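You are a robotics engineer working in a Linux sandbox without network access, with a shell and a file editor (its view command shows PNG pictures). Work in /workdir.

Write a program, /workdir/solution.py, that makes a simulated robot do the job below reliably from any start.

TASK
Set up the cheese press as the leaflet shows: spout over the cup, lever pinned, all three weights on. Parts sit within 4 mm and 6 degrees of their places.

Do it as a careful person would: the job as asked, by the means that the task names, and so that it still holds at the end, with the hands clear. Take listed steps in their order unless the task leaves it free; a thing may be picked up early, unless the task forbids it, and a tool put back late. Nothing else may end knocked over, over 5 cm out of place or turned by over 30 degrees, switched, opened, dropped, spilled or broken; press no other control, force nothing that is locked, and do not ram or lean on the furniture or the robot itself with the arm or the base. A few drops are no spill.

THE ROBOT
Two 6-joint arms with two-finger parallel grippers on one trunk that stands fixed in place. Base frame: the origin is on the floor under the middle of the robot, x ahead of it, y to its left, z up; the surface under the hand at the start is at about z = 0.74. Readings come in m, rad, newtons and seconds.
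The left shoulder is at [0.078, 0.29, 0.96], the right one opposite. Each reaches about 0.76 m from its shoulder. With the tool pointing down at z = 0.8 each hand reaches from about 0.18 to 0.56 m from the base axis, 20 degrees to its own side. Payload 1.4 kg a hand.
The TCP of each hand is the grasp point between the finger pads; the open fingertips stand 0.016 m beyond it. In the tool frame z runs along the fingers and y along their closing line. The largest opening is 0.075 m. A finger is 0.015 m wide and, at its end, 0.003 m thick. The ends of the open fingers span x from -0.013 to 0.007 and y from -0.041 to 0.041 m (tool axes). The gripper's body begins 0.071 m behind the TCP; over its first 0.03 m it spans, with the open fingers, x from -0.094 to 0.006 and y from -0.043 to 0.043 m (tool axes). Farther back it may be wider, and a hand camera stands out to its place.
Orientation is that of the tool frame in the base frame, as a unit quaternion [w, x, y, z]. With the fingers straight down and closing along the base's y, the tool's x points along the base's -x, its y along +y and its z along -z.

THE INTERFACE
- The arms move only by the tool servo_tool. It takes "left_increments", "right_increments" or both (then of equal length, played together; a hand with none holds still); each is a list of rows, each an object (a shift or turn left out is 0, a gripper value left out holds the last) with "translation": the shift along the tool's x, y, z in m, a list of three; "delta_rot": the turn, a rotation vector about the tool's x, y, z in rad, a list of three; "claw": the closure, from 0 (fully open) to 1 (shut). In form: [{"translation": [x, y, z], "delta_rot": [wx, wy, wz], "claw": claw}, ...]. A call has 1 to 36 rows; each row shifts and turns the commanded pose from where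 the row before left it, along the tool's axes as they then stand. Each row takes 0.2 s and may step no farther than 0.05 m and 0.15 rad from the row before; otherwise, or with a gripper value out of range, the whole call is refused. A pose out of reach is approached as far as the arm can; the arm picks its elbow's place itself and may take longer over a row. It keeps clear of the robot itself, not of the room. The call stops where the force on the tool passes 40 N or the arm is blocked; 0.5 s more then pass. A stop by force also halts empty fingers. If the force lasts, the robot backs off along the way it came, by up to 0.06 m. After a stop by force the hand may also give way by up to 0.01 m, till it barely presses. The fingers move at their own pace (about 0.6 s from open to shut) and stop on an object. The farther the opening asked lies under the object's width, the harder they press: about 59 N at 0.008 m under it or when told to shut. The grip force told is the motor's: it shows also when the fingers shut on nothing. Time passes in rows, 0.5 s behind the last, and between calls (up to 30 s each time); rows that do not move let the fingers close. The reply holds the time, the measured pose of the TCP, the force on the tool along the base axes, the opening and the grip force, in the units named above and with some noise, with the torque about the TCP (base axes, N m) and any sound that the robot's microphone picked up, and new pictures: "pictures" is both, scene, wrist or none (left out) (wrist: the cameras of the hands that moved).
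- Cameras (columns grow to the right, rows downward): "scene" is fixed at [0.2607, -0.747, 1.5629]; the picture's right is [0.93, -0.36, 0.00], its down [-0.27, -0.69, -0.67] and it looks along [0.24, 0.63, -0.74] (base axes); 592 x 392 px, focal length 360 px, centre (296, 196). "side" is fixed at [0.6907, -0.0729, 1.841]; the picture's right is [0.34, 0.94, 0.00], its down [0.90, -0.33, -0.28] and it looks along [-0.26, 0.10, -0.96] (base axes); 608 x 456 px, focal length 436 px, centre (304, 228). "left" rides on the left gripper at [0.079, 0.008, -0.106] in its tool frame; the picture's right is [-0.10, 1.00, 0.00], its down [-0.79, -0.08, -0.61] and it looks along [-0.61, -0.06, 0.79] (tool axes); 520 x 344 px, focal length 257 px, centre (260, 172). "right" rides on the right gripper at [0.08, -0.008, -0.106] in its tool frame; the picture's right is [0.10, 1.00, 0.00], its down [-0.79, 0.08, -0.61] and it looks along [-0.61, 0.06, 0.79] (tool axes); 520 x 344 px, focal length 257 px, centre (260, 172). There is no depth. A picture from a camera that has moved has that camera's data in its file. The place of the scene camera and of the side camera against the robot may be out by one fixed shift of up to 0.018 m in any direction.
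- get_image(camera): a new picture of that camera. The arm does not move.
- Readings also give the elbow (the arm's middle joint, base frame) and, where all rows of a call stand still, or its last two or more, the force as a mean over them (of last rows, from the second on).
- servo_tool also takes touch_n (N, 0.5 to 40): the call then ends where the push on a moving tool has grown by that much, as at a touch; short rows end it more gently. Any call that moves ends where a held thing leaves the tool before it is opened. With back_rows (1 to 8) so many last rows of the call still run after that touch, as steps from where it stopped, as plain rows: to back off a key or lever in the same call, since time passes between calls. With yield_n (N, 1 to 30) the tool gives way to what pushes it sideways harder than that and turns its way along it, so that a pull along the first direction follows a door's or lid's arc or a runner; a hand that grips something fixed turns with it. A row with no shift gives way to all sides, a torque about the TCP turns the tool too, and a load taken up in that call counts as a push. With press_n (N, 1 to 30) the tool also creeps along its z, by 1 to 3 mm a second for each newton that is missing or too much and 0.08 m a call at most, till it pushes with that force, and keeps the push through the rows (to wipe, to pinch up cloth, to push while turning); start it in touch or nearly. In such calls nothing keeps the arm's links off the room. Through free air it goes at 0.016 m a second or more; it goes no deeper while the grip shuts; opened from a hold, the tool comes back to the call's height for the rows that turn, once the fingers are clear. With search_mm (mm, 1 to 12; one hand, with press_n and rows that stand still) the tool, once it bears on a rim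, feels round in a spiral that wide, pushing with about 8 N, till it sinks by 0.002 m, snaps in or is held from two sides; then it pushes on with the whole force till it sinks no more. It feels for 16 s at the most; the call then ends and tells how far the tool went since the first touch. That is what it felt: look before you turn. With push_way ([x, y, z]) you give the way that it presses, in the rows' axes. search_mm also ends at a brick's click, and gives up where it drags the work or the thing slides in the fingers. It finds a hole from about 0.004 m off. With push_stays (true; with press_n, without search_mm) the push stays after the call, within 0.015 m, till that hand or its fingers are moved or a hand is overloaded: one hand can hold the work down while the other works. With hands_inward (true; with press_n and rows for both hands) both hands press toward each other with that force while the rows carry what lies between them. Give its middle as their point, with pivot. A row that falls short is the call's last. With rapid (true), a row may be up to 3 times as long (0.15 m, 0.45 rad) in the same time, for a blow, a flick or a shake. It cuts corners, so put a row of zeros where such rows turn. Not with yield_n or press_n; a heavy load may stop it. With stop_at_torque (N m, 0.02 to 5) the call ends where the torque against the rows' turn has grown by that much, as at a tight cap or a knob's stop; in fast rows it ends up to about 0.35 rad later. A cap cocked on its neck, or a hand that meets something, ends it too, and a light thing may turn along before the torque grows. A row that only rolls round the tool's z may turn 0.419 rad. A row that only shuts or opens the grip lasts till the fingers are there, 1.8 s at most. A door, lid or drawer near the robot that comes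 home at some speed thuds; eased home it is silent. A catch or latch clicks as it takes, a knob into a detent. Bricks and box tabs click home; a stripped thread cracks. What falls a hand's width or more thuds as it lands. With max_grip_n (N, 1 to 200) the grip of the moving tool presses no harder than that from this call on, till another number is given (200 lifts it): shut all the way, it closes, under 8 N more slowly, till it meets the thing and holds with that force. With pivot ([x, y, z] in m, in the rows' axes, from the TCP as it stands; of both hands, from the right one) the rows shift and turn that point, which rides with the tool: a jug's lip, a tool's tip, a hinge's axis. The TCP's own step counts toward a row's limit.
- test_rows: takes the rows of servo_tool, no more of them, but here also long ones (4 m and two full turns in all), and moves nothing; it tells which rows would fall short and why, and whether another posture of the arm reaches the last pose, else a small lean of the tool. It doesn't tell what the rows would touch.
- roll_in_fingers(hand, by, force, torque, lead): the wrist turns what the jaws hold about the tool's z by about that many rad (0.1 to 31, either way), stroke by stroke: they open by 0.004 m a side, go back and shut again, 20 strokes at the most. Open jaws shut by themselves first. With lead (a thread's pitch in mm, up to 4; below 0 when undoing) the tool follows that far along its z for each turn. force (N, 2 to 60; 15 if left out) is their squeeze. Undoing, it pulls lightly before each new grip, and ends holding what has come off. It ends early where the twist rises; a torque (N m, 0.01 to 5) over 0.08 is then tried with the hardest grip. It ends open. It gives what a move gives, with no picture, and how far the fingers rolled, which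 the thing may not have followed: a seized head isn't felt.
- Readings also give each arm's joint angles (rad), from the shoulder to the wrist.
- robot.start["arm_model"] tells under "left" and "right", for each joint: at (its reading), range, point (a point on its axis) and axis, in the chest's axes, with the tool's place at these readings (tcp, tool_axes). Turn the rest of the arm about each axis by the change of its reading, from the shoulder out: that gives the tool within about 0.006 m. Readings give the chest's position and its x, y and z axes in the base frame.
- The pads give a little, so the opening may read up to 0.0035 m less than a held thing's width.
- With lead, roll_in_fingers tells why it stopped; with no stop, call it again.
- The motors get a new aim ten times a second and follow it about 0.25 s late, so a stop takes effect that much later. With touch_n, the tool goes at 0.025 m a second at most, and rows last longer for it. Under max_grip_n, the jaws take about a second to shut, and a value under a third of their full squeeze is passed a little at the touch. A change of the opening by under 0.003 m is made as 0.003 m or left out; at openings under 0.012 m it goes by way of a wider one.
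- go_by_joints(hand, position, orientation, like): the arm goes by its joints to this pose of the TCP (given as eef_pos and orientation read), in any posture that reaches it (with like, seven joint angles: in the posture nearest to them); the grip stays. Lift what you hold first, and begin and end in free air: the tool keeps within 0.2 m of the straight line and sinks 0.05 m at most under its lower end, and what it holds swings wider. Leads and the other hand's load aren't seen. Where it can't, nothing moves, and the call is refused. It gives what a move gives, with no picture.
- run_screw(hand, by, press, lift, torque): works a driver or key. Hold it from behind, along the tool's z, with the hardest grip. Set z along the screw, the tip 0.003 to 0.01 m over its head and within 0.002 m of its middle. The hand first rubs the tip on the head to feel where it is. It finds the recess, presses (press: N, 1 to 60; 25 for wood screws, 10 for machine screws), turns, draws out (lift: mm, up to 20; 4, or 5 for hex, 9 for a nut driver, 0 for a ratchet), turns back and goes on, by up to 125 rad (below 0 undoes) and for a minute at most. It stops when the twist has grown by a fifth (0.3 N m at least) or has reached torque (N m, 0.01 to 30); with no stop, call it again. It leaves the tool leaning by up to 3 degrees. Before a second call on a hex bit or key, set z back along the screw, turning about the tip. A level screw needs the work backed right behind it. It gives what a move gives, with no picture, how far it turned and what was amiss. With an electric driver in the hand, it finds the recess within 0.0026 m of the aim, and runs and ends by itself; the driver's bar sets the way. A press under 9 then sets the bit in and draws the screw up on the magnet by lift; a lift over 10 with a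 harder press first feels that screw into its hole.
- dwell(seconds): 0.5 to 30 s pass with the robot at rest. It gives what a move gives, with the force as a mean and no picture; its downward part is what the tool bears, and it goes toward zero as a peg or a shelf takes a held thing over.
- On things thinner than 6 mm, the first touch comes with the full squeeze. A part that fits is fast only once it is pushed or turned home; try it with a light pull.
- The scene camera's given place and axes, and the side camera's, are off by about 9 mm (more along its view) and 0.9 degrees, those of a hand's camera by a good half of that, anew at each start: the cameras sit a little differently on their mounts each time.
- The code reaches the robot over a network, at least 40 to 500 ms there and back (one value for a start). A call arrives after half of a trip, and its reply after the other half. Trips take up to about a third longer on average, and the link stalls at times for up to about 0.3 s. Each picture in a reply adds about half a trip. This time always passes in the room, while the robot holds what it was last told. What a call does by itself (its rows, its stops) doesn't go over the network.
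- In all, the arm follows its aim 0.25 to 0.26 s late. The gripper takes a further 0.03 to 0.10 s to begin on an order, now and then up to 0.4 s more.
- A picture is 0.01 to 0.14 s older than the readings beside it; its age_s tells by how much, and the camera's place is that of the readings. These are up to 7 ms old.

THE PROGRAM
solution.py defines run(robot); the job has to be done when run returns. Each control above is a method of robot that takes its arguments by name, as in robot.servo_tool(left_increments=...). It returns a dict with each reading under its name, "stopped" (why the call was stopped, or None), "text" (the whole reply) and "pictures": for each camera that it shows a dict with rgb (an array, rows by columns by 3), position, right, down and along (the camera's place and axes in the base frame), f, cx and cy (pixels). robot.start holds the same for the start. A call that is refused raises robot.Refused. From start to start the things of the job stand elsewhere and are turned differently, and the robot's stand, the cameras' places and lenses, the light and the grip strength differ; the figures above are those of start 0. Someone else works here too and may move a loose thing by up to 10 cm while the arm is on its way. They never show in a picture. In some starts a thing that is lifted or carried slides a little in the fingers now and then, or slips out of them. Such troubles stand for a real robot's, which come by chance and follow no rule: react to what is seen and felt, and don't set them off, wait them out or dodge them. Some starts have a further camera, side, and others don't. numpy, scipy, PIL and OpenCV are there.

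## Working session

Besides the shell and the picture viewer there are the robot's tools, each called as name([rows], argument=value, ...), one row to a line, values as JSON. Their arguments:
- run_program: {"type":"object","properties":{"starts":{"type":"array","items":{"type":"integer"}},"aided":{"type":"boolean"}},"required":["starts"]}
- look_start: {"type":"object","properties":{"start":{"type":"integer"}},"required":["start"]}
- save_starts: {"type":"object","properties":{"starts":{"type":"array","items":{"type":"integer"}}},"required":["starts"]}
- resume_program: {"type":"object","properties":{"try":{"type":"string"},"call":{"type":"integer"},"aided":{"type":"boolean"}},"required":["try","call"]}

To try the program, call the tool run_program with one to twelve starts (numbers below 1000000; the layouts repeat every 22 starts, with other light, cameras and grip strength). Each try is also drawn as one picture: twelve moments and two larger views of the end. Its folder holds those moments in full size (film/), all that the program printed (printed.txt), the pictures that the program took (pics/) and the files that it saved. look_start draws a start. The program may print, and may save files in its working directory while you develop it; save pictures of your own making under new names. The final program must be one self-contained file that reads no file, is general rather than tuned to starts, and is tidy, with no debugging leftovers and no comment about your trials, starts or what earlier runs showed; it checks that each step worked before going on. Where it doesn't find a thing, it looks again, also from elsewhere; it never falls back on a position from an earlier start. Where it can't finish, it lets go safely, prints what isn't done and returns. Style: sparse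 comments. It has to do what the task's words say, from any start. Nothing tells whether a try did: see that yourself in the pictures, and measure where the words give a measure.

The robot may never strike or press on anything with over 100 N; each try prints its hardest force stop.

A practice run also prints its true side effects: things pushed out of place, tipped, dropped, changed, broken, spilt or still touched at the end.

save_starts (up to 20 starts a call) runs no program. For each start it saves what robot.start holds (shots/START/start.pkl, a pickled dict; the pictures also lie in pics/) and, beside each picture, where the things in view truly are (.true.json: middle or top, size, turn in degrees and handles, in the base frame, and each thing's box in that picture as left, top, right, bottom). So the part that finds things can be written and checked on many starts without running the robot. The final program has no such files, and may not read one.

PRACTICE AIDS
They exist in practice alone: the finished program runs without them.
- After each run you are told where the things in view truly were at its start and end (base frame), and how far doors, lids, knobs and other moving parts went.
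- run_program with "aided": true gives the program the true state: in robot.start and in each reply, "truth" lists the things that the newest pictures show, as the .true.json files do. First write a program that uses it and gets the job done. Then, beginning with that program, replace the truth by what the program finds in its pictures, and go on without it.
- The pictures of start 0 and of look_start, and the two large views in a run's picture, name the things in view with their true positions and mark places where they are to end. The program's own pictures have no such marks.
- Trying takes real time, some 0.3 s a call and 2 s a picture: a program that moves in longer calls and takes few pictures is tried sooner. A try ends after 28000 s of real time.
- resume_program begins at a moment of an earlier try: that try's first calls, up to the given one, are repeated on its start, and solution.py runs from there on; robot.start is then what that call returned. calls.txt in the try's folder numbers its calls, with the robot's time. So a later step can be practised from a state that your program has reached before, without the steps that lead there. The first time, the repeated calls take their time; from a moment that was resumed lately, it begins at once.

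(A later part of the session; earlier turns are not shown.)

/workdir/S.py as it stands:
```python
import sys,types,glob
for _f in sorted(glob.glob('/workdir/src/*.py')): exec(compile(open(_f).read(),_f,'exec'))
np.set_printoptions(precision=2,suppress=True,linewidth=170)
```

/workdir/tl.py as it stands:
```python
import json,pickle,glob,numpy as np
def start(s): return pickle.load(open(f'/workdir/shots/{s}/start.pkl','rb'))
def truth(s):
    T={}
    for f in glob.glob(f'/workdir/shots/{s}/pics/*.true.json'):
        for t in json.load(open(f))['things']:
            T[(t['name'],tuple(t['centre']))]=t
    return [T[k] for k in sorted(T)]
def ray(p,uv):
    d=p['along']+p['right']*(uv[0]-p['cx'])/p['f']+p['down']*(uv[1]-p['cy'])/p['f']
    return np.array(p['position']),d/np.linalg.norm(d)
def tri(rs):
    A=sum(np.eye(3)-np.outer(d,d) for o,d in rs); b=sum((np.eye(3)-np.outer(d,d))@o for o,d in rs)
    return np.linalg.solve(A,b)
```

```bash
cd /workdir && cat dev/hooks.py && cat t_mock.py && cat t_survey.py rp.py
```

```text
import re, resource, pickle as _pickle, time as _time, traceback as _tb, os as _os
cv2.setNumThreads(1)
np.set_printoptions(precision=1, suppress=True, linewidth=200)
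RESUME = UPTO = None
LIMIT, PATCH = 1500, ''
_NAME = {'cheese press base': 'base', 'guide post': 'post', 'cross bar': 'bar', 'plunger': 'plunger', 'press lever': 'lever', 'pivot pin': 'pin', 'weight spindle': 'spindle', 'iron weight': 'weight', 'follower': 'follower', 'whey cup': 'cup', 'curd mold': 'mold', 'drip pan': 'pan'}
_tap = None


def say(*a):
    if _tap and a[0] is not None: print('%4d %6.1f' % (_tap.n, _tap.clock), *a, file=_tap.text, flush=True)


class Tap:
    def __init__(s, robot):
        global _tap
        s.robot, s.start, s.Refused, s.n, s.clock, s.last = robot, robot.start, robot.Refused, 0, 0, robot.start
        s.f, s.text, _tap = open('log.pkl', 'wb'), open('log.txt', 'w'), s
        s.keep('start', {}, robot.start)

    def keep(s, *rec):
        _pickle.dump((s.n, *rec), s.f); s.f.flush()

    def __getattr__(s, name):
        def call(**k):
            if s.clock > LIMIT: raise SystemExit
            r = getattr(s.robot, name)(**k)
            s.n += 1; s.clock = r.get('clock', s.clock); s.last = {**s.last, **r}
            s.keep(name, k, {**r, 'pictures': {c: {**p, 'rgb': cv2.imencode('.jpg', p['rgb'], [1, 97, cv2.IMWRITE_JPEG_SAMPLING_FACTOR, cv2.IMWRITE_JPEG_SAMPLING_FACTOR_444])[1]} for c, p in r.get('pictures', {}).items()}})
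            extra = {x: v for x, v in r.items() if v and not x.startswith(('left_', 'right_', 'chest')) and x not in ('clock', 'text', 'pictures', 'truth') and 'allow a turn' not in x and not x.startswith('stop') or x == 'stopped' and v}
            if extra: say('   !!', name, extra)
            return r
        return call


def _wrap(owner, name, before=None, after=None):
    f = owner[name] if isinstance(owner, dict) else getattr(owner, name)
    def g(*a, **k):
        if before: say(before(*a, **k))
        t0 = _time.process_time()
        r = f(*a, **k)
        if after: say(after(r, *a, **k), '[%.1fs]' % (_time.process_time() - t0) if _time.process_time() - t0 > 1.5 else '')
        return r
    owner.__setitem__(name, g) if isinstance(owner, dict) else setattr(owner, name, g)


def _err(t):
    c = [np.array(x['centre']) for x in _tap.last.get('truth') or [] if _NAME.get(x['name']) == t.kind]
    if not c: return ''
    e = min((t.middle - x for x in c), key=norm) * 1e3
    return '(%.1f %.1f %.1f)' % tuple(e) if norm(e) > 1.5 or t.holder else ''


def _looked(seen, job, arm, *wanted):
    w = job.world
    _tap.keep('look', arm.name, dict(cam=arm.camera.pose, tools=[a.tool for a in w.arms], beads=[body_beads(a.links, a.width) for a in w.arms], things={t.name: t.pose for t in w.known()}))
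    return '    look %s ' % arm.name[0] + ' '.join('%s%s%.0f%s' % (t.name[:3], ':' if t in seen else '?', 100 * (getattr(t, 'share', 0) or 0), _err(t)) for t in w.things.values() if t in seen or t in wanted)


def _glid(r, job, arm, T, *a, **k):
    f = _tap.last[arm.name + '_contact_force']
    return '      glide %s off %s lead %s F %s' % (arm.name[0], apart(T, arm.tool) * 1e3, arm.lead[:3] * 1e3, np.array(f))


def _at(arm, T): return '%s (%.3f %.3f %.3f) pitch %.0f' % (arm.name, *T[:3, 3], math.acos(-T[2, 2]) / DEG)


_g = globals()
_wrap(Pilot, 'look', after=_looked)
_wrap(Pilot, 'glide', after=_glid)
_wrap(Pilot, 'travel', after=lambda r, j, arm, *a: '    travel ' + _at(arm, arm.tool))
_wrap(Pilot, 'grip', after=lambda r, j, arm, o, **k: '    grip %s %.1f -> %.1f mm %.0f N' % (arm.name, o * 1e3, arm.width * 1e3, _tap.last[arm.name + '_finger_force']))
_wrap(Pilot, 'mislay', lambda j, t: '  MISLAID ' + t.name)
_wrap(Pilot, 'seek', lambda j, t, *a, **k: '  SEEK ' + t.name)
_wrap(_g, 'regain', after=lambda r, v, t: '  REGAIN %s %s' % (t.name, r))
_wrap(Job, 'inspect', lambda j: 'STEP inspect')
_wrap(Pilot, 'calibrate', after=lambda r, j, a: '  calibrated %s dq %s t %s base %s' % (a.name, a.errors[:6] / DEG, a.errors[11:14] * 1e3, _err(j.world.base)))
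_wrap(_g, 'find', after=lambda r, v, t, *a, **k: '  find %s %s %s tilt %.0f %s %s' % (t.name, r, t.middle * 1e3, math.acos(min(1, t.pose[2, 2])) / DEG, _err(t) if r else '', ' '.join('%.2f/%.2f' % d for d in sorted(t.debug)[::-1][:3])))
_wrap(_g, 'plan', after=lambda m, t, *a, **k: '  plan %s: %s cost %.1f %s' % (t.name, m.kind, m.cost, _at(m.arm, t.pose @ m.first.grip)) if m else '  plan None')
_wrap(Job, 'recover', lambda j, t, e: '  TROUBLE %s: %s' % (t.name, e))
_wrap(Job, 'misfit', after=lambda r, j, t, s: '  misfit %s %.1f mm %.1f %.1f deg' % (t.name, r[0] * 1e3, r[1] / DEG, r[2] / DEG) if r[0] < .03 else None)
_wrap(Job, 'look_over', lambda j, t, *a: '  LOOK_OVER ' + t[0].name)
_wrap(PinFit, 'thread', lambda f: '  THREAD', lambda r, f: '  threaded %s %s' % (r, _fitlog(f)))
def _fitlog(f): return 'gap %.1f off %s F %s' % (f.gap * 1e3, apart(f.target(f.gap), f.arm.tool) * 1e3, np.array(_tap.last[f.arm.name + '_contact_force']))
_wrap(Pilot, 'shove', after=lambda r, j, m, *a: '      shove F %s' % [np.array(_tap.last[x.name + '_contact_force']) for x in m[0]] if len(next(iter(m[-1].values()))) > 1 and next(iter(m[-1].values()))[1].any() else None)
_wrap(Fit, 'press', after=lambda r, f, *a: '      press %s %s' % (a, _fitlog(f)))
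for _n in ('slide', 'tip_in', 'enter'): _wrap(Fit, _n, after=lambda r, f, *a, _n=_n: '    %s %s %s' % (_n, r, _fitlog(f)))
_wrap(Fit, 'run', lambda f: '  FIT %s %s' % (f.thing.name, f.arm.name))
_wrap(Fit, 'withdraw', lambda f: '  WITHDRAW %s gap %.1f' % (f.thing.name, f.gap * 1e3))
for _n in ('take', 'put_down', 'hand_over'): _wrap(Job, _n, lambda j, a, t, *x, _n=_n: '  %s %s %s' % (_n.upper(), t.name, a.name))


class _P(_pickle.Pickler):
    def persistent_id(s, o):
        if isinstance(o, type) and _g.get(o.__name__) is o and o.__module__ == Job.__module__: return 'c' + o.__name__
        if isinstance(o, Shape): return 's' + next(k for k, v in SHAPES.items() if v is o)
        if isinstance(o, (Tap, View)): return 'r'


class _U(_pickle.Unpickler):
    def persistent_load(s, i): return _g[i[1:]] if i[0] == 'c' else SHAPES[i[1:]] if i[0] == 's' else None


_mount = Job.mount


def _mount_saved(job, step, *a, **k):
    if UPTO and not a and STEPS.index(step) >= UPTO: raise SystemExit
    with open('ck_%d_%.2f.pkl' % (_tap.n, _tap.clock), 'wb') as f: _P(f).dump((_tap.n, job))
    say('STEP', step.name + '(aside)' * bool(a))
    r = _mount(job, step, *a, **k)
    say('DONE' if r else 'FAILED', step.name)
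    return r


Job.mount, _run, _clear, _Job = _mount_saved, run, Job.clear_the_way, Job


def run(robot):
    tap = Tap(robot)
    try:
        if robot.start['clock'] > 0:
            import glob
            found = [p for p in glob.glob('/workdir/runs/*_start%s/ck_*_*.pkl' % re.search(r'start(\d+)', _os.getcwd()).group(1)) if abs(float(p[:-4].split('_')[-1]) - robot.start['clock']) < 0.9]
            tap.n, job = min((_U(open(p, 'rb')).load() for p in ([RESUME] if RESUME else found)), key=lambda c: sum(norm(a.q - np.delete(robot.start[a.name + '_joint angles'], 2)) for a in c[1].world.arms))
            say('resume', robot.start['clock'], [norm(a.q - np.delete(robot.start[a.name + '_joint angles'], 2)) for a in job.world.arms])
            tap.clock = robot.start['clock']; exec(PATCH)
            job.robot, job.views = tap, []
            for a in job.world.arms: a.__dict__.setdefault('drag', np.zeros(6))
            Job.survey, Job.__new__, Job.__init__ = (lambda j: None), (lambda c, r: job), (lambda j, r: None)
            type(job).clear_the_way = _clear if not job.world.things['cup'].fitted else lambda j: None
            _run(tap)
        else:
            _run(tap)
    except SystemExit:
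        pass
    except Exception:
        say(_tb.format_exc()); print(_tb.format_exc()[-600:])
    say('END cpu %.0f mem %d' % (_time.process_time(), resource.getrusage(0).ru_maxrss / 1e3))
"""t_mock.py L...: the whole job on a kinematic stand-in, without vision; prints troubles"""
from t_plan import *
import S as M, traceback
V=os.environ.get('V')
class Mock:
    class Refused(Exception): pass
    def __init__(s,job): s.job=job; s.clock=0; s.cmd={a:chain(a.side,a.q)[6] for a in job.world.arms}; s.width={a:.075 for a in job.world.arms}; s.q={a:a.q for a in job.world.arms}
    def servo_tool(s,max_grip_n=None,**k):
        r={'stopped':None}
        assert len({len(v) for v in k.values()})==1
        for a in s.cmd:
            for row in k.get(a.name+'_increments',[]):
                t=np.r_[row.get('translation',[0]*3),row.get('delta_rot',[0]*3)]
                if norm(t[:3])>.05 or norm(t[3:])>.15: raise s.Refused('step %s'%t)
                s.cmd[a]=s.cmd[a]@nudge(t); q=joints_for(a.side,s.cmd[a])
                if not ((q>LOW)&(q<HIGH)).all(): r['reach']=1; break
                q=q-a.load(chain(a.side,q))/STIFFNESS; s.q[a]=q-np.clip(q-s.q[a],-FRICTION,FRICTION)
                f=getattr(s.job,'fit',None)
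                if f and f.arm is a:
                    T=a.frames(s.q[a])[6]@a.local; gap=-(apply(inv(s.job.seat(f.step))@T,f.marks)-f.step.marks).mean(0)@f.step.way if a.held else 0
                    if -.02<gap<0 and norm((T@f.thing.local)[:3,3]-s.job.seat(f.step)[:3,3])<.02: s.q[a]=a.solve(pose(gap*f.way)@T)
                if 'claw' in row: s.width[a]=.075*(1-row['claw']) or s.job.expect
            T=chain(a.side,s.q[a])[6]; x,y,z,w=Rotation.from_matrix(T[:3,:3]).as_quat()
            r.update({a.name+'_joint angles':np.insert(s.q[a],2,0),a.name+'_eef_pos':T[:3,3],a.name+'_orientation':[w,x,y,z],a.name+'_width':s.width[a]})
        s.clock+=.2*len(next(iter(k.values())))+.9
        return r
class MJ(Job):
    def look(s,arm,*wanted):
        for t in wanted: t.share=.9
        s.robot.clock+=.3; return list(wanted)
    def take(s,arm,thing,berth,*a):
        s.expect=berth.width; s.say('take',thing,arm); return super().take(arm,thing,berth,*a)
    def recover(s,thing,e): s.out.append('TROUBLE %s: %s @%s'%(thing.name,e,'<'.join(f.name for f in traceback.extract_tb(e.__traceback__)[:0:-1][:4]))); super().recover(thing,e)
    def put_down(s,arm,thing,*a): s.say('down',thing,arm); return super().put_down(arm,thing,*a)
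    def seek(s,thing,*a): s.out.append('SEEK '+thing.name); thing.known=True
    def look_over(s,things,*a): return things
    def set_free(s,arm,berth,parent=None):
        t=arm.held; f=getattr(s,'fit',None); g=f and f.thing is t and f.gap
        T=t.pose; super().set_free(arm,berth,parent)
        if g and abs(g)<.004: t.local=inv(t.parent.pose)@pose(g*f.way)@T
    def say(s,what,thing,arm):
        if V: s.out.append('%s %s %s %.0f'%(what,thing.name[:3],arm.name[0],s.robot.clock))
    def mount(s,step,aside=False):
        if aside: s.out.append('ASIDE '+step.name)
        return super().mount(step,aside)
_run=Fit.run
def _r(s):
    s.job.fit=s
    try: return _run(s)
    finally: s.job.fit=None
Fit.run=_r
_mv=Fit.move
Fit.move=lambda s,gap,offset=EYE,push=0.,sideways=np.zeros(3): _mv(s,gap,offset,push*1e-3,sideways*1e-3)
def mock(s):
    w=world_of(s); j=MJ.__new__(MJ); j.robot=type('R',(),{'start':tl.start(s)}); MJ.__init__(j,j.robot); j.world=w; j.out=[]
    for a in w.arms: a.command=a.reading=chain(a.side,a.q)[6]; a.width=.075
    j.robot=Mock(j); return j
if __name__=='__main__':
  for s in map(int,sys.argv[1:]):
    t0=time.process_time(); j=mock(s)
    for t in j.world.things.values():
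        if not t.known and t.name!='rack': j.out.append('unknown '+t.name)
    try: j.assemble(); j.finish()
    except Trouble as e: j.out.append('STOP %s'%e)
    except Exception: j.out.append(traceback.format_exc()[-900:])
    o=[x for i,x in enumerate(j.out) if x not in j.out[:i]]
    print('L%d %.0fs cpu %.0f left %s | '%(s,j.robot.clock,time.process_time()-t0,[st.name for st in STEPS if not j.world.things[st.name].fitted][:1])+' | '.join(o),flush=True)
"""t_survey.py RUN_startS..: replays the survey of a dev run with the present source; doubtful finds against the truth"""
import rp, sys, io, os, numpy as np, time
def go(d):
    truth = {}
    for r in rp.records(d):
        if r[0] > 43: break
        if r[1] != 'look':
            for t in r[3].get('truth') or []: truth[t['name'], round(t['centre'][0], 2), round(t['centre'][1], 2)] = t
    def prep(g):
        exec(os.environ.get('PATCH', ''), g)
        def stop(*a, **k): raise rp.End
        g['Pilot'].seek = g['Job'].assemble = stop
        g['Pilot'].view_from = lambda j, arm, *a, **k: j.grip(arm, .075) or True
        g['Pilot'].travel = lambda j, arm, *a, **k: j.servo({arm: [arm.command]})
    t0 = time.process_time(); g, job = rp.replay(d, 0, 43, False, prep); w = job.world; out = []
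    base = next(np.array(t['centre']) for t in truth.values() if 'base' in t['name'])
    for t in w.things.values():
        c = [x for x in truth.values() if g['_NAME'].get(x['name']) == t.kind]
        if not t.known: out.append('%s NOT FOUND %s' % (t.name, sorted(t.debug)[::-1][:2])); continue
        tilt = np.degrees(np.arccos(min(1, t.pose[2, 2])))
        if not c: out += ['%s tilt %.0f' % (t.name, tilt)] * bool(tilt > 3); continue
        x = min(c, key=lambda x: np.linalg.norm(t.middle - x['centre'])); e = np.linalg.norm(t.middle - x['centre'] - w.base.middle + base) * 1e3
        if e > 6 or abs(tilt - x['tilt']) > 3 and t.kind != 'pin' or max(t.debug)[0] < 1: out.append('%s err %.0f tilt %.0f/%d %s' % (t.name, e, tilt, x['tilt'], max(t.debug)))
    print(d, '%.0fs' % (time.process_time() - t0), ' | '.join(out), flush=True)
    return g, job
if __name__ == '__main__':
    for d in sys.argv[1:]: go(d)
"""replay(run, ck, upto, old=True): feeds a dev run's logged replies to the program again; gives (globals, job). Log: TMP/log.txt"""
import sys, os, glob, pickle, types, cv2, numpy as np
from PIL import Image
TMP = os.environ.get('RP', '/tmp/rp')
def records(d):
    f = open(f'/workdir/runs/{d}/log.pkl', 'rb')
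    while True:
        try: yield pickle.load(f)
        except Exception: return
class End(SystemExit): pass
def replay(d, ck, upto, old=True, prep=None):
    pngs = sorted(p for p in glob.glob(f'/workdir/runs/{d}/pics/*.png') if '/000_' not in p)
    pngs.sort(key=lambda p: int(os.path.basename(p).split('_')[0]))
    calls, k = {}, 0
    for r in records(d):
        if r[1] == 'start': start = r[3]
        elif r[1] != 'look':
            calls[r[0]] = r[1:] + (k,); k += r[1] == 'get_image'
    pngs = pngs[len(pngs) - k:]
    src = open(f'/workdir/runs/{d}/solution.py').read() if old else ''.join(open(f).read() for f in sorted(glob.glob('/workdir/src/*.py'))) + open('/workdir/dev/hooks.py').read()
    os.makedirs(TMP, exist_ok=True); os.chdir(TMP); open('sol.py', 'w').write(src)
    M = types.ModuleType('sol'); sys.modules['sol'] = M; g = M.__dict__; exec(compile(src, TMP + '/sol.py', 'exec'), g)
    class Robot:
        class Refused(Exception): pass
        def __getattr__(s, name):
            def call(**kw):
                n = g['_tap'].n + 1
                for key, rows in kw.items():
                    for i, row in enumerate(rows if key.endswith('increments') else ()):
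                        if np.linalg.norm(row.get('translation', 0)) > .05 or np.linalg.norm(row.get('delta_rot', 0)) > .15: print('REFUSED', n, i, row); raise s.Refused('row')
                if n > upto or n not in calls or calls[n][0] != name or name == 'get_image' and calls[n][1] != kw:
                    s.pending = name, kw; print('replay ends before', n, name); raise End
                r = calls[n][2]
                if name == 'get_image': r = {**r, 'pictures': {c: {**p, 'rgb': np.array(Image.open(pngs[calls[n][3]]).convert('RGB'))} for c, p in r['pictures'].items()}}
                return r
            return call
    robot = Robot(); robot.start = start
    tap = g['Tap'](robot); g['LIMIT'] = 1e9
    if prep: prep(g)
    try:
        if ck:
            tap.n, job = g['_U'](open(glob.glob(f'/workdir/runs/{d}/ck_{ck}_*')[0], 'rb')).load()
            job.robot, job.views = tap, []
            for a in job.world.arms: a.__dict__.setdefault('drag', np.zeros(6))
            if job.world.things['cup'].fitted: g['Job'].clear_the_way = lambda j: None
        else:
            job = g['Job'](tap); job.survey()
        job.assemble()
    except End: pass
    except g['Trouble'] as e: print('Trouble', e)
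    return g, job
if __name__ == '__main__':
    replay(sys.argv[1], int(sys.argv[2]), int(sys.argv[3]), len(sys.argv) < 5); os.system('cut -c1-200 ' + TMP + '/log.txt | tail -40')
```

```bash
cd /workdir && cat lg.sh; grep -n "find\|SEEK\|TROUBLE\|STEP\|plan \|MISLAID" runs/017_start117/log.txt | cut -c1-190 | sed -n 1,110p
```

```text
#!/bin/bash
# lg.sh RUN [starts]: short story of a dev run
for d in /workdir/runs/$1_start${2:-*}; do echo "== $(basename $d)"; grep -E 'STEP|TROUBLE|FAILED|END|MISLAID|SEEK|!!|Error|REGAIN|WITHDRAW|PUT_DOWN|HAND_OVER' $d/log.txt | awk '{if($3=="STEP"){printf "\n%s@%s/%d ",$4,$1,$2}else{n=$1;$1="";$2="";gsub(/ +/," ");printf "|%s%s", n, substr($0,1,70)}}' | cut -c1-${W:-420}; echo; done
3:   3    7.7   find base True [515.6 121.8 844. ] tilt 0 (0.6 -3.2 0.0) 1.29/0.88 
37:  43   99.3   find leaflet True [800.5 115.3 874.1] tilt 0  1.56/0.93 
38:  43   99.3   find bar True [ 417.8 -236.2  749. ] tilt 0 (2.8 -6.2 0.0) 1.44/0.87 
39:  43   99.3   find mold True [619.6 421.7 769.4] tilt 0 (1.6 -1.3 -0.6) 1.32/0.84 
40:  43   99.3   find pan True [404.  425.6 749.6] tilt 0 (1.0 -2.4 -0.4) 1.28/0.65 
41:  43   99.3   find follower True [341.6   5.6 756.6] tilt 0 (4.6 -4.4 -0.4) 1.38/0.79 
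42:  43   99.3   find lever True [ 520.8 -309.2  750. ] tilt 0 (2.8 -7.2 0.0) 1.41/0.97 
43:  43   99.3   find rack True [ 584.  -221.7  752.5] tilt 0  1.32/0.84 [1.6s]
44:  43   99.3   find post True [ 683.6 -358.7  831. ] tilt 0 (2.6 -8.7 0.0) 1.27/0.78 
45:  43   99.3   find cup True [350.2 230.2 756.9] tilt 0 (0.2 -2.8 -0.1) 1.21/0.61 
46:  43   99.3   find weight 1 True [ 317.4 -305.2  747.5] tilt 0 (2.4 -6.2 -0.5) 1.43/0.92 
47:  43   99.3   find weight 2 True [ 343.7 -117.2  747.5] tilt 0 (3.7 -5.2 -0.5) 1.44/0.93 
48:  43   99.3   find weight 3 True [ 346.2 -450.6  747.5] tilt 0 (0.2 -6.6 -0.5) 1.42/0.93 
49:  43   99.3   find plunger True [514.8 -76.6 780. ] tilt 0 (3.8 -6.6 0.0) 1.24/0.69 
50:  43   99.3   find pin True [ 688.5 -284.5  749. ] tilt 0 (354.5 -405.5 -0.0) 1.10/0.44 
51:  43   99.3   find spindle False [ 0.  0. 40.] tilt 0  0.65/0.35 0.43/0.21 0.40/0.14 [5.7s]
52:  43   99.3   find spindle False [ 0.  0. 40.] tilt 0  0.51/0.28 0.50/0.17 0.28/0.11 [5.1s]
53:  43   99.3   SEEK spindle
56:  45  128.8   find spindle False [ 0.  0. 40.] tilt 0  0.77/0.34 0.53/0.25 0.31/0.15 [3.6s]
59:  47  135.4   find spindle True [328.1 116.7 754.4] tilt 106 (-351.9 391.7 0.4) 0.89/0.42 0.54/0.24 0.41/0.14 [3.5s]
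60:  47  135.4 STEP cup
61:  47  135.4   plan cup: fit cost 0.9 left (0.350 0.229 0.769) pitch 15 
64:  49  146.3   MISLAID spindle
74:  57  155.9   plan cup: fit cost 0.3 left (0.349 0.228 0.813) pitch 15 
97:  72  172.4 STEP pan
98:  72  172.4   plan pan: fit cost 2.5 left (0.446 0.430 0.761) pitch 30 
111:  83  189.5   plan pan: fit cost 1.9 left (0.445 0.429 0.806) pitch 30 
136: 101  214.6 STEP mold
137: 101  214.6   plan mold: fit cost 1.0 left (0.619 0.377 0.799) pitch 30 
147: 109  227.3   plan mold: fit cost 0.4 left (0.614 0.377 0.834) pitch 28 
175: 129  253.1 STEP follower
176: 129  253.1   plan follower: fit cost 1.3 left (0.337 0.007 0.772) pitch 30 
187: 138  265.7   plan follower: fit cost 0.9 left (0.337 0.007 0.819) pitch 30 
211: 154  287.3 STEP post
212: 154  287.3   plan post: fit cost 0.2 right (0.683 -0.359 0.838) pitch 60 
216: 157  296.6   MISLAID pin
227: 166  306.7   plan post: fit cost 0.1 right (0.681 -0.358 0.882) pitch 60 
259: 189  343.5 STEP bar
260: 189  343.5   plan bar: handover cost 5.1 left (0.418 -0.205 0.759) pitch 45 
272: 199  363.1   plan bar: handover cost 4.5 left (0.416 -0.202 0.796) pitch 45 
286: 210  387.6   plan bar: fit cost 1.1 right (0.411 0.042 0.892) pitch 63 
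319: 235  422.4 STEP plunger
320: 235  422.4   plan plunger: fit cost 0.1 left (0.513 -0.074 0.800) pitch 60 
331: 244  442.6   plan plunger: fit cost 0.1 left (0.512 -0.073 0.842) pitch 60 
358: 262  470.0 STEP lever
359: 262  470.0   plan lever: handover cost 5.3 right (0.520 -0.351 0.761) pitch 15 
370: 271  489.0   plan lever: relay cost 6.4 right (0.520 -0.351 0.803) pitch 15 
380: 279  502.9   plan lever: handover cost 4.2 right (0.420 -0.404 0.761) pitch 0 
390: 287  512.7   plan lever: handover cost 5.8 right (0.419 -0.404 0.805) pitch 0 
405: 299  538.1   plan lever: fit cost 0.9 left (0.335 -0.066 0.897) pitch 66 
437: 323  575.2 STEP pin
438: 323  575.2   SEEK pin
443: 327  604.2   find pin True [ 687.  -275.6  749. ] tilt 0 (353.0 -396.6 0.0) 1.13/0.59 
444: 327  604.2   plan pin: relay cost 4.9 right (0.661 -0.269 0.759) pitch 30 
448: 329  611.7   TROUBLE pin: it is not to be seen
449: 329  611.7   SEEK pin
452: 331  618.0   find pin False [ 687.  -275.6  749. ] tilt 0  1.05/0.35 
455: 333  620.7   find pin True [ 686.8 -276.   749. ] tilt 0 (352.8 -397.0 -0.0) 1.14/0.52 
456: 333  620.7   find spindle False [328.1 116.7 754.4] tilt 106  0.67/0.48 0.59/0.47 0.58/0.46 [2.3s]
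457: 333  620.7   plan pin: relay cost 6.4 right (0.662 -0.268 0.759) pitch 30 
461: 335  630.1   TROUBLE pin: it is not to be seen
462: 335  630.1   SEEK pin
465: 337  634.8   find pin False [ 686.8 -276.   749. ] tilt 0  1.00/0.36 1.00/0.34 
468: 339  639.2   find pin True [ 690.2 -286.1  749. ] tilt 0 (356.2 -407.1 -0.0) 1.13/0.46 
469: 339  639.2   find spindle True [ 681.6 -281.7  754.4] tilt 106 (1.6 -6.7 0.4) 0.95/0.77 0.91/0.78 0.73/0.53 [2.2s]
470: 339  639.2   plan None 
471: 339  639.2   TROUBLE pin: no way to grip it
472: 339  639.2   SEEK pin
475: 341  647.1   find pin False [ 690.2 -286.1  749. ] tilt 0  0.47/0.33 0.41/0.36 0.40/0.26 [1.8s]
478: 343  651.6   find pin False [ 690.2 -286.1  749. ] tilt 0  0.56/0.46 0.47/0.39 0.36/0.31 [2.1s]
481: 345  656.2   find pin False [ 690.2 -286.1  749. ] tilt 0  0.44/0.38 0.41/0.33 0.39/0.33 [2.2s]
484: 347  661.2   find pin True [336.3 111.9 749. ] tilt 0 (2.3 -9.1 -0.0) 1.00/0.86 0.97/0.91 0.96/0.87 [2.5s]
485: 347  661.2   plan pin: relay cost 4.6 left (0.315 0.111 0.760) pitch 0 
490: 350  673.3   TROUBLE pin: it has moved
491: 350  673.3   plan pin: relay cost 5.2 left (0.314 0.118 0.760) pitch 0 
501: 358  683.4   plan pin: relay cost 4.7 left (0.314 0.116 0.806) pitch 0 
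512: 367  698.5   plan pin: fit cost 2.6 left (0.446 0.356 0.758) pitch 45 
523: 376  711.6   plan pin: fit cost 1.6 left (0.446 0.355 0.802) pitch 44 
594: 434  784.3 STEP spindle
595: 434  784.3   plan None 
596: 434  784.3   TROUBLE spindle: no way to grip it
597: 434  784.3   SEEK spindle
601: 437  794.5   find spindle True [ 680.5 -281.6  754.4] tilt 106 (0.5 -6.6 0.4) 1.32/0.82 0.69/0.33 
602: 437  794.5   plan None 
603: 437  794.5   TROUBLE spindle: no way to grip it
604: 437  794.5   SEEK spindle
607: 439  801.1   find spindle True [ 681.2 -280.5  754.4] tilt 105 (1.2 -5.5 0.4) 1.47/0.80 0.74/0.29 
608: 439  801.1   plan None 
609: 439  801.1   TROUBLE spindle: no way to grip it
610: 439  801.1   SEEK spindle
613: 441  807.1   find spindle True [ 681.1 -280.8  754.4] tilt 105 (1.1 -5.8 0.4) 1.46/0.78 0.95/0.42 
614: 441  807.1   plan None 
615: 441  807.1   TROUBLE spindle: no way to grip it
616: 441  807.1   SEEK spindle
619: 443  811.4   find spindle True [ 662.8 -280.4  780. ] tilt 0 (-17.2 -5.4 26.0) 1.15/0.54 
620: 443  811.4   plan spindle: fit cost 0.0 right (0.661 -0.280 0.789) pitch 45 
623: 445  816.2   MISLAID spindle
625: 445  816.2   TROUBLE spindle: it has moved
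626: 445  816.2   SEEK spindle
629: 447  822.0   find spindle True [ 681.  -281.3  754.4] tilt 105 (1.0 -6.3 0.4) 1.54/0.80 0.68/0.20 
630: 447  822.0   plan None 
631: 447  822.0   TROUBLE spindle: no way to grip it
632: 447  822.0   SEEK spindle
635: 449  825.9   find spindle True [ 681.3 -281.8  754.4] tilt 106 (1.3 -6.8 0.4) 1.52/0.81 0.77/0.30 
636: 449  825.9   plan None 
637: 449  825.9   TROUBLE spindle: no way to grip it
638: 449  825.9   SEEK spindle
641: 451  829.7   find spindle True [ 681.5 -281.7  754.4] tilt 106 (1.5 -6.7 0.4) 1.52/0.81 0.77/0.31 
642: 451  829.7   plan None 
643: 451  829.7   TROUBLE spindle: no way to grip it
```

```bash
cd /workdir && grep -n -B6 -A3 '!!' runs/017_start121/log.txt | cut -c1-330 | head -40; grep -n -B3 -A3 '!!' runs/017_start115/log.txt | cut -c1-330 | head -20; cat t_plan.py
```

```text
237- 177  320.9   misfit post 0.2 mm 0.5 0.7 deg 
238- 177  320.9   misfit post 0.2 mm 0.5 0.7 deg 
239- 177  320.9   misfit post 0.2 mm 0.5 0.7 deg 
240- 177  320.9 DONE post
241- 177  320.9 STEP bar
242- 177  320.9   plan bar: handover cost 4.9 right (0.409 -0.392 0.760) pitch 30 
243: 178  324.2    !! servo_tool {'left hand out of reach, approached as far as the arm can': 'row 4 (row 4: the arm would meet the other arm; short by 0.008 m and 0.0 rad)'}
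244- 178  324.2   TROUBLE bar: out of reach
245- 178  324.2   plan bar: handover cost 4.8 right (0.409 -0.392 0.760) pitch 30 
246: 179  326.0    !! servo_tool {'left hand out of reach, approached as far as the arm can': 'row 1 (row 1: the arm would meet the other arm; short by 0.021 m and 0.0 rad)'}
247- 179  326.0   TROUBLE bar: out of reach
248- 179  326.0   plan bar: handover cost 4.9 right (0.409 -0.392 0.760) pitch 30 
249: 180  327.8    !! servo_tool {'left hand out of reach, approached as far as the arm can': 'row 1 (row 1: the arm would meet the other arm; short by 0.021 m and 0.0 rad)'}
250- 180  327.8   TROUBLE bar: out of reach
251- 180  327.8   plan bar: handover cost 4.8 right (0.409 -0.392 0.760) pitch 30 
252: 181  329.6    !! servo_tool {'left hand out of reach, approached as far as the arm can': 'row 1 (row 1: the arm would meet the other arm; short by 0.021 m and 0.0 rad)'}
253- 181  329.6   TROUBLE bar: out of reach
254- 181  329.6   plan bar: handover cost 5.0 right (0.409 -0.392 0.760) pitch 30 
255: 182  331.4    !! servo_tool {'left hand out of reach, approached as far as the arm can': 'row 1 (row 1: the arm would meet the other arm; short by 0.021 m and 0.0 rad)'}
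256- 182  331.4   TROUBLE bar: out of reach
257- 182  331.4   plan bar: handover cost 4.9 right (0.409 -0.392 0.760) pitch 30 
258: 183  333.2    !! servo_tool {'left hand out of reach, approached as far as the arm can': 'row 1 (row 1: the arm would meet the other arm; short by 0.021 m and 0.0 rad)'}
259- 183  333.2   TROUBLE bar: out of reach
260- 183  333.2   plan bar: handover cost 4.8 right (0.409 -0.392 0.760) pitch 30 
261: 184  335.1    !! servo_tool {'left hand out of reach, approached as far as the arm can': 'row 1 (row 1: the arm would meet the other arm; short by 0.021 m and 0.0 rad)'}
262- 184  335.1   TROUBLE bar: out of reach
263- 184  335.1   plan bar: handover cost 4.8 right (0.409 -0.392 0.760) pitch 30 
264: 185  337.0    !! servo_tool {'left hand out of reach, approached as far as the arm can': 'row 1 (row 1: the arm would meet the other arm; short by 0.02 m and 0.0 rad)'}
265- 185  337.0   TROUBLE bar: out of reach
266- 185  337.0   plan bar: handover cost 5.0 right (0.409 -0.392 0.760) pitch 30 
267: 186  338.8    !! servo_tool {'left hand out of reach, approached as far as the arm can': 'row 1 (row 1: the arm would meet the other arm; short by 0.021 m and 0.0 rad)'}
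268- 186  338.8   TROUBLE bar: out of reach
269- 186  338.8   plan bar: handover cost 4.9 right (0.409 -0.392 0.760) pitch 30 
270: 187  340.6    !! servo_tool {'left hand out of reach, approached as far as the arm can': 'row 1 (row 1: the arm would meet the other arm; short by 0.021 m and 0.0 rad)'}
271- 187  340.6   TROUBLE bar: out of reach
272- 187  340.6 FAILED bar
273: 188  341.4    !! servo_tool {'left hand out of reach, approached as far as the arm can': 'row 1 (row 1: the arm would meet the other arm; short by 0.02 m and 0.0 rad)'}
274- 189  346.8     travel right (0.278 -0.421 1.029) pitch 6 
275- 190  352.6     travel left (0.299 0.444 1.032) pitch 13 
276- 190  352.6 END cpu 51 mem 284
381- 283  486.4   plan pin: relay cost 6.6 left (0.221 0.068 0.759) pitch 15 
382- 284  493.1     travel right (0.293 -0.437 1.031) pitch 9 
383- 284  493.1   TAKE pin left
384: 285  496.3    !! servo_tool {'left hand out of reach, approached as far as the arm can': "row 13 (row 13: the arm would meet the robot's body; short by 0.004 m and 0.017 rad)"}
385- 285  496.3   TROUBLE pin: out of reach
386- 285  496.3   plan pin: relay cost 8.3 left (0.221 0.068 0.759) pitch 15 
387- 285  496.3   TAKE pin left
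from dv import *
import tl,sys,os
ALL=os.environ.get('ALL')
def world_of(s):
    w=World(tl.start(s));tp=true_poses(tl.truth(s))
    for k,(T,tilt) in tp.items():
        if tilt and k=='post': c=apply(T,SHAPES[k].middle); T=pose(c)@rot(2,math.pi)@rot(1,92*DEG)@pose(-SHAPES[k].middle)
        elif tilt:
            rests=resting_poses(SHAPES[k]);r=rests[np.argmin(np.abs(rests[:,2,2]))];c=apply(T,SHAPES[k].middle)
            T=pose((c[0],c[1],TABLE))@rot(2,np.arctan2(T[1,2],T[0,2])-np.arctan2(r[1,2],r[0,2]))@r;T[:2,3]-=apply(T,SHAPES[k].middle)[:2]-c[:2]
        if k in w.things: w.things[k].reset(T,spread(.5,.1));w.things[k].known=True
    b=w.base.pose;l=w.things['leaflet'];l.reset(pose((b[0,3]+.245,b[1,3],TABLE))@rot(2,-HALF),spread(1,1));l.known=True
    class Tp:
        def beyond(s,P): return np.maximum(np.abs(P[...,1])-.62,.2-P[...,0])
    w.top=Tp()
    for a in w.arms: a.q=a.home;a.refresh()
    return w
def desc(arm,T):
    q=arm.solve(T);return '%s%.0f'%(arm.name[0].upper(),np.arccos(-T[2,2])/DEG)
if __name__=='__main__':
  for s in map(int,sys.argv[1:]):
    w=world_of(s);j=Job.__new__(Job);j.world=w;out=[f'L{s} base {w.base.pose[:2,3]}']
    for st in STEPS:
        t=w.things[st.name];t0=time.time();txt='';bad=False
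        if not t.known: out.append(st.name+' unknown');t.known=True;t.reset(j.seat(st),spread(.1,.1));continue
        for k in range(6):
            seat=j.seat(st);carry=-(seat[:3,:3]@st.way)*(st.depth+HOVER)
            try: m=plan(t,seat,carry,.045*UP,[w.left] if t.kind=="pin" else w.arms)
            except Trouble as e: txt+=' FAIL';bad=True;break
            a=m.arm
            def put(a,T,wd): a.q=a.solve(T);a.width=wd;a.refresh();a.q=a.solve(T);a.refresh()
            if not t.holder:
                txt+=' %s(%.1f)'%(desc(a,t.pose@m.first.grip),m.cost);put(a,t.pose@m.first.grip,m.first.width);t.reset(inv(m.first.held),spread(.1,.1),a);a.held=t;txt+='~'*int(turn_of(inv(m.first.held)@m.first.grip)/.2)
            elif m.kind=='relay':
                txt+=' RELAY';t.reset(m.at@m.berth.grip@t.local,spread(.1,.1));a.held=None
            elif m.kind=='handover':
                txt+=' HAND';b=w.other(a);put(b,m.at@m.second.grip,m.second.width);t.reset(inv(m.second.grip),spread(.1,.1),b);a.held=None;b.held=t
            else:
                txt+='>%s(%.1f)'%(desc(a,seat@m.berth.grip),m.cost);break
        for a in w.arms: a.held=None;a.q=a.home;a.width=.075;a.refresh()
        t.reset(j.seat(st),spread(.1,.1))
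        if ALL or bad or txt.count('(')>2 or m.cost>3 or txt.count('HAND')>(st.name in('bar','lever')) or '~' in txt: out.append(st.name[:3]+txt)
    print(' | '.join(out))
```

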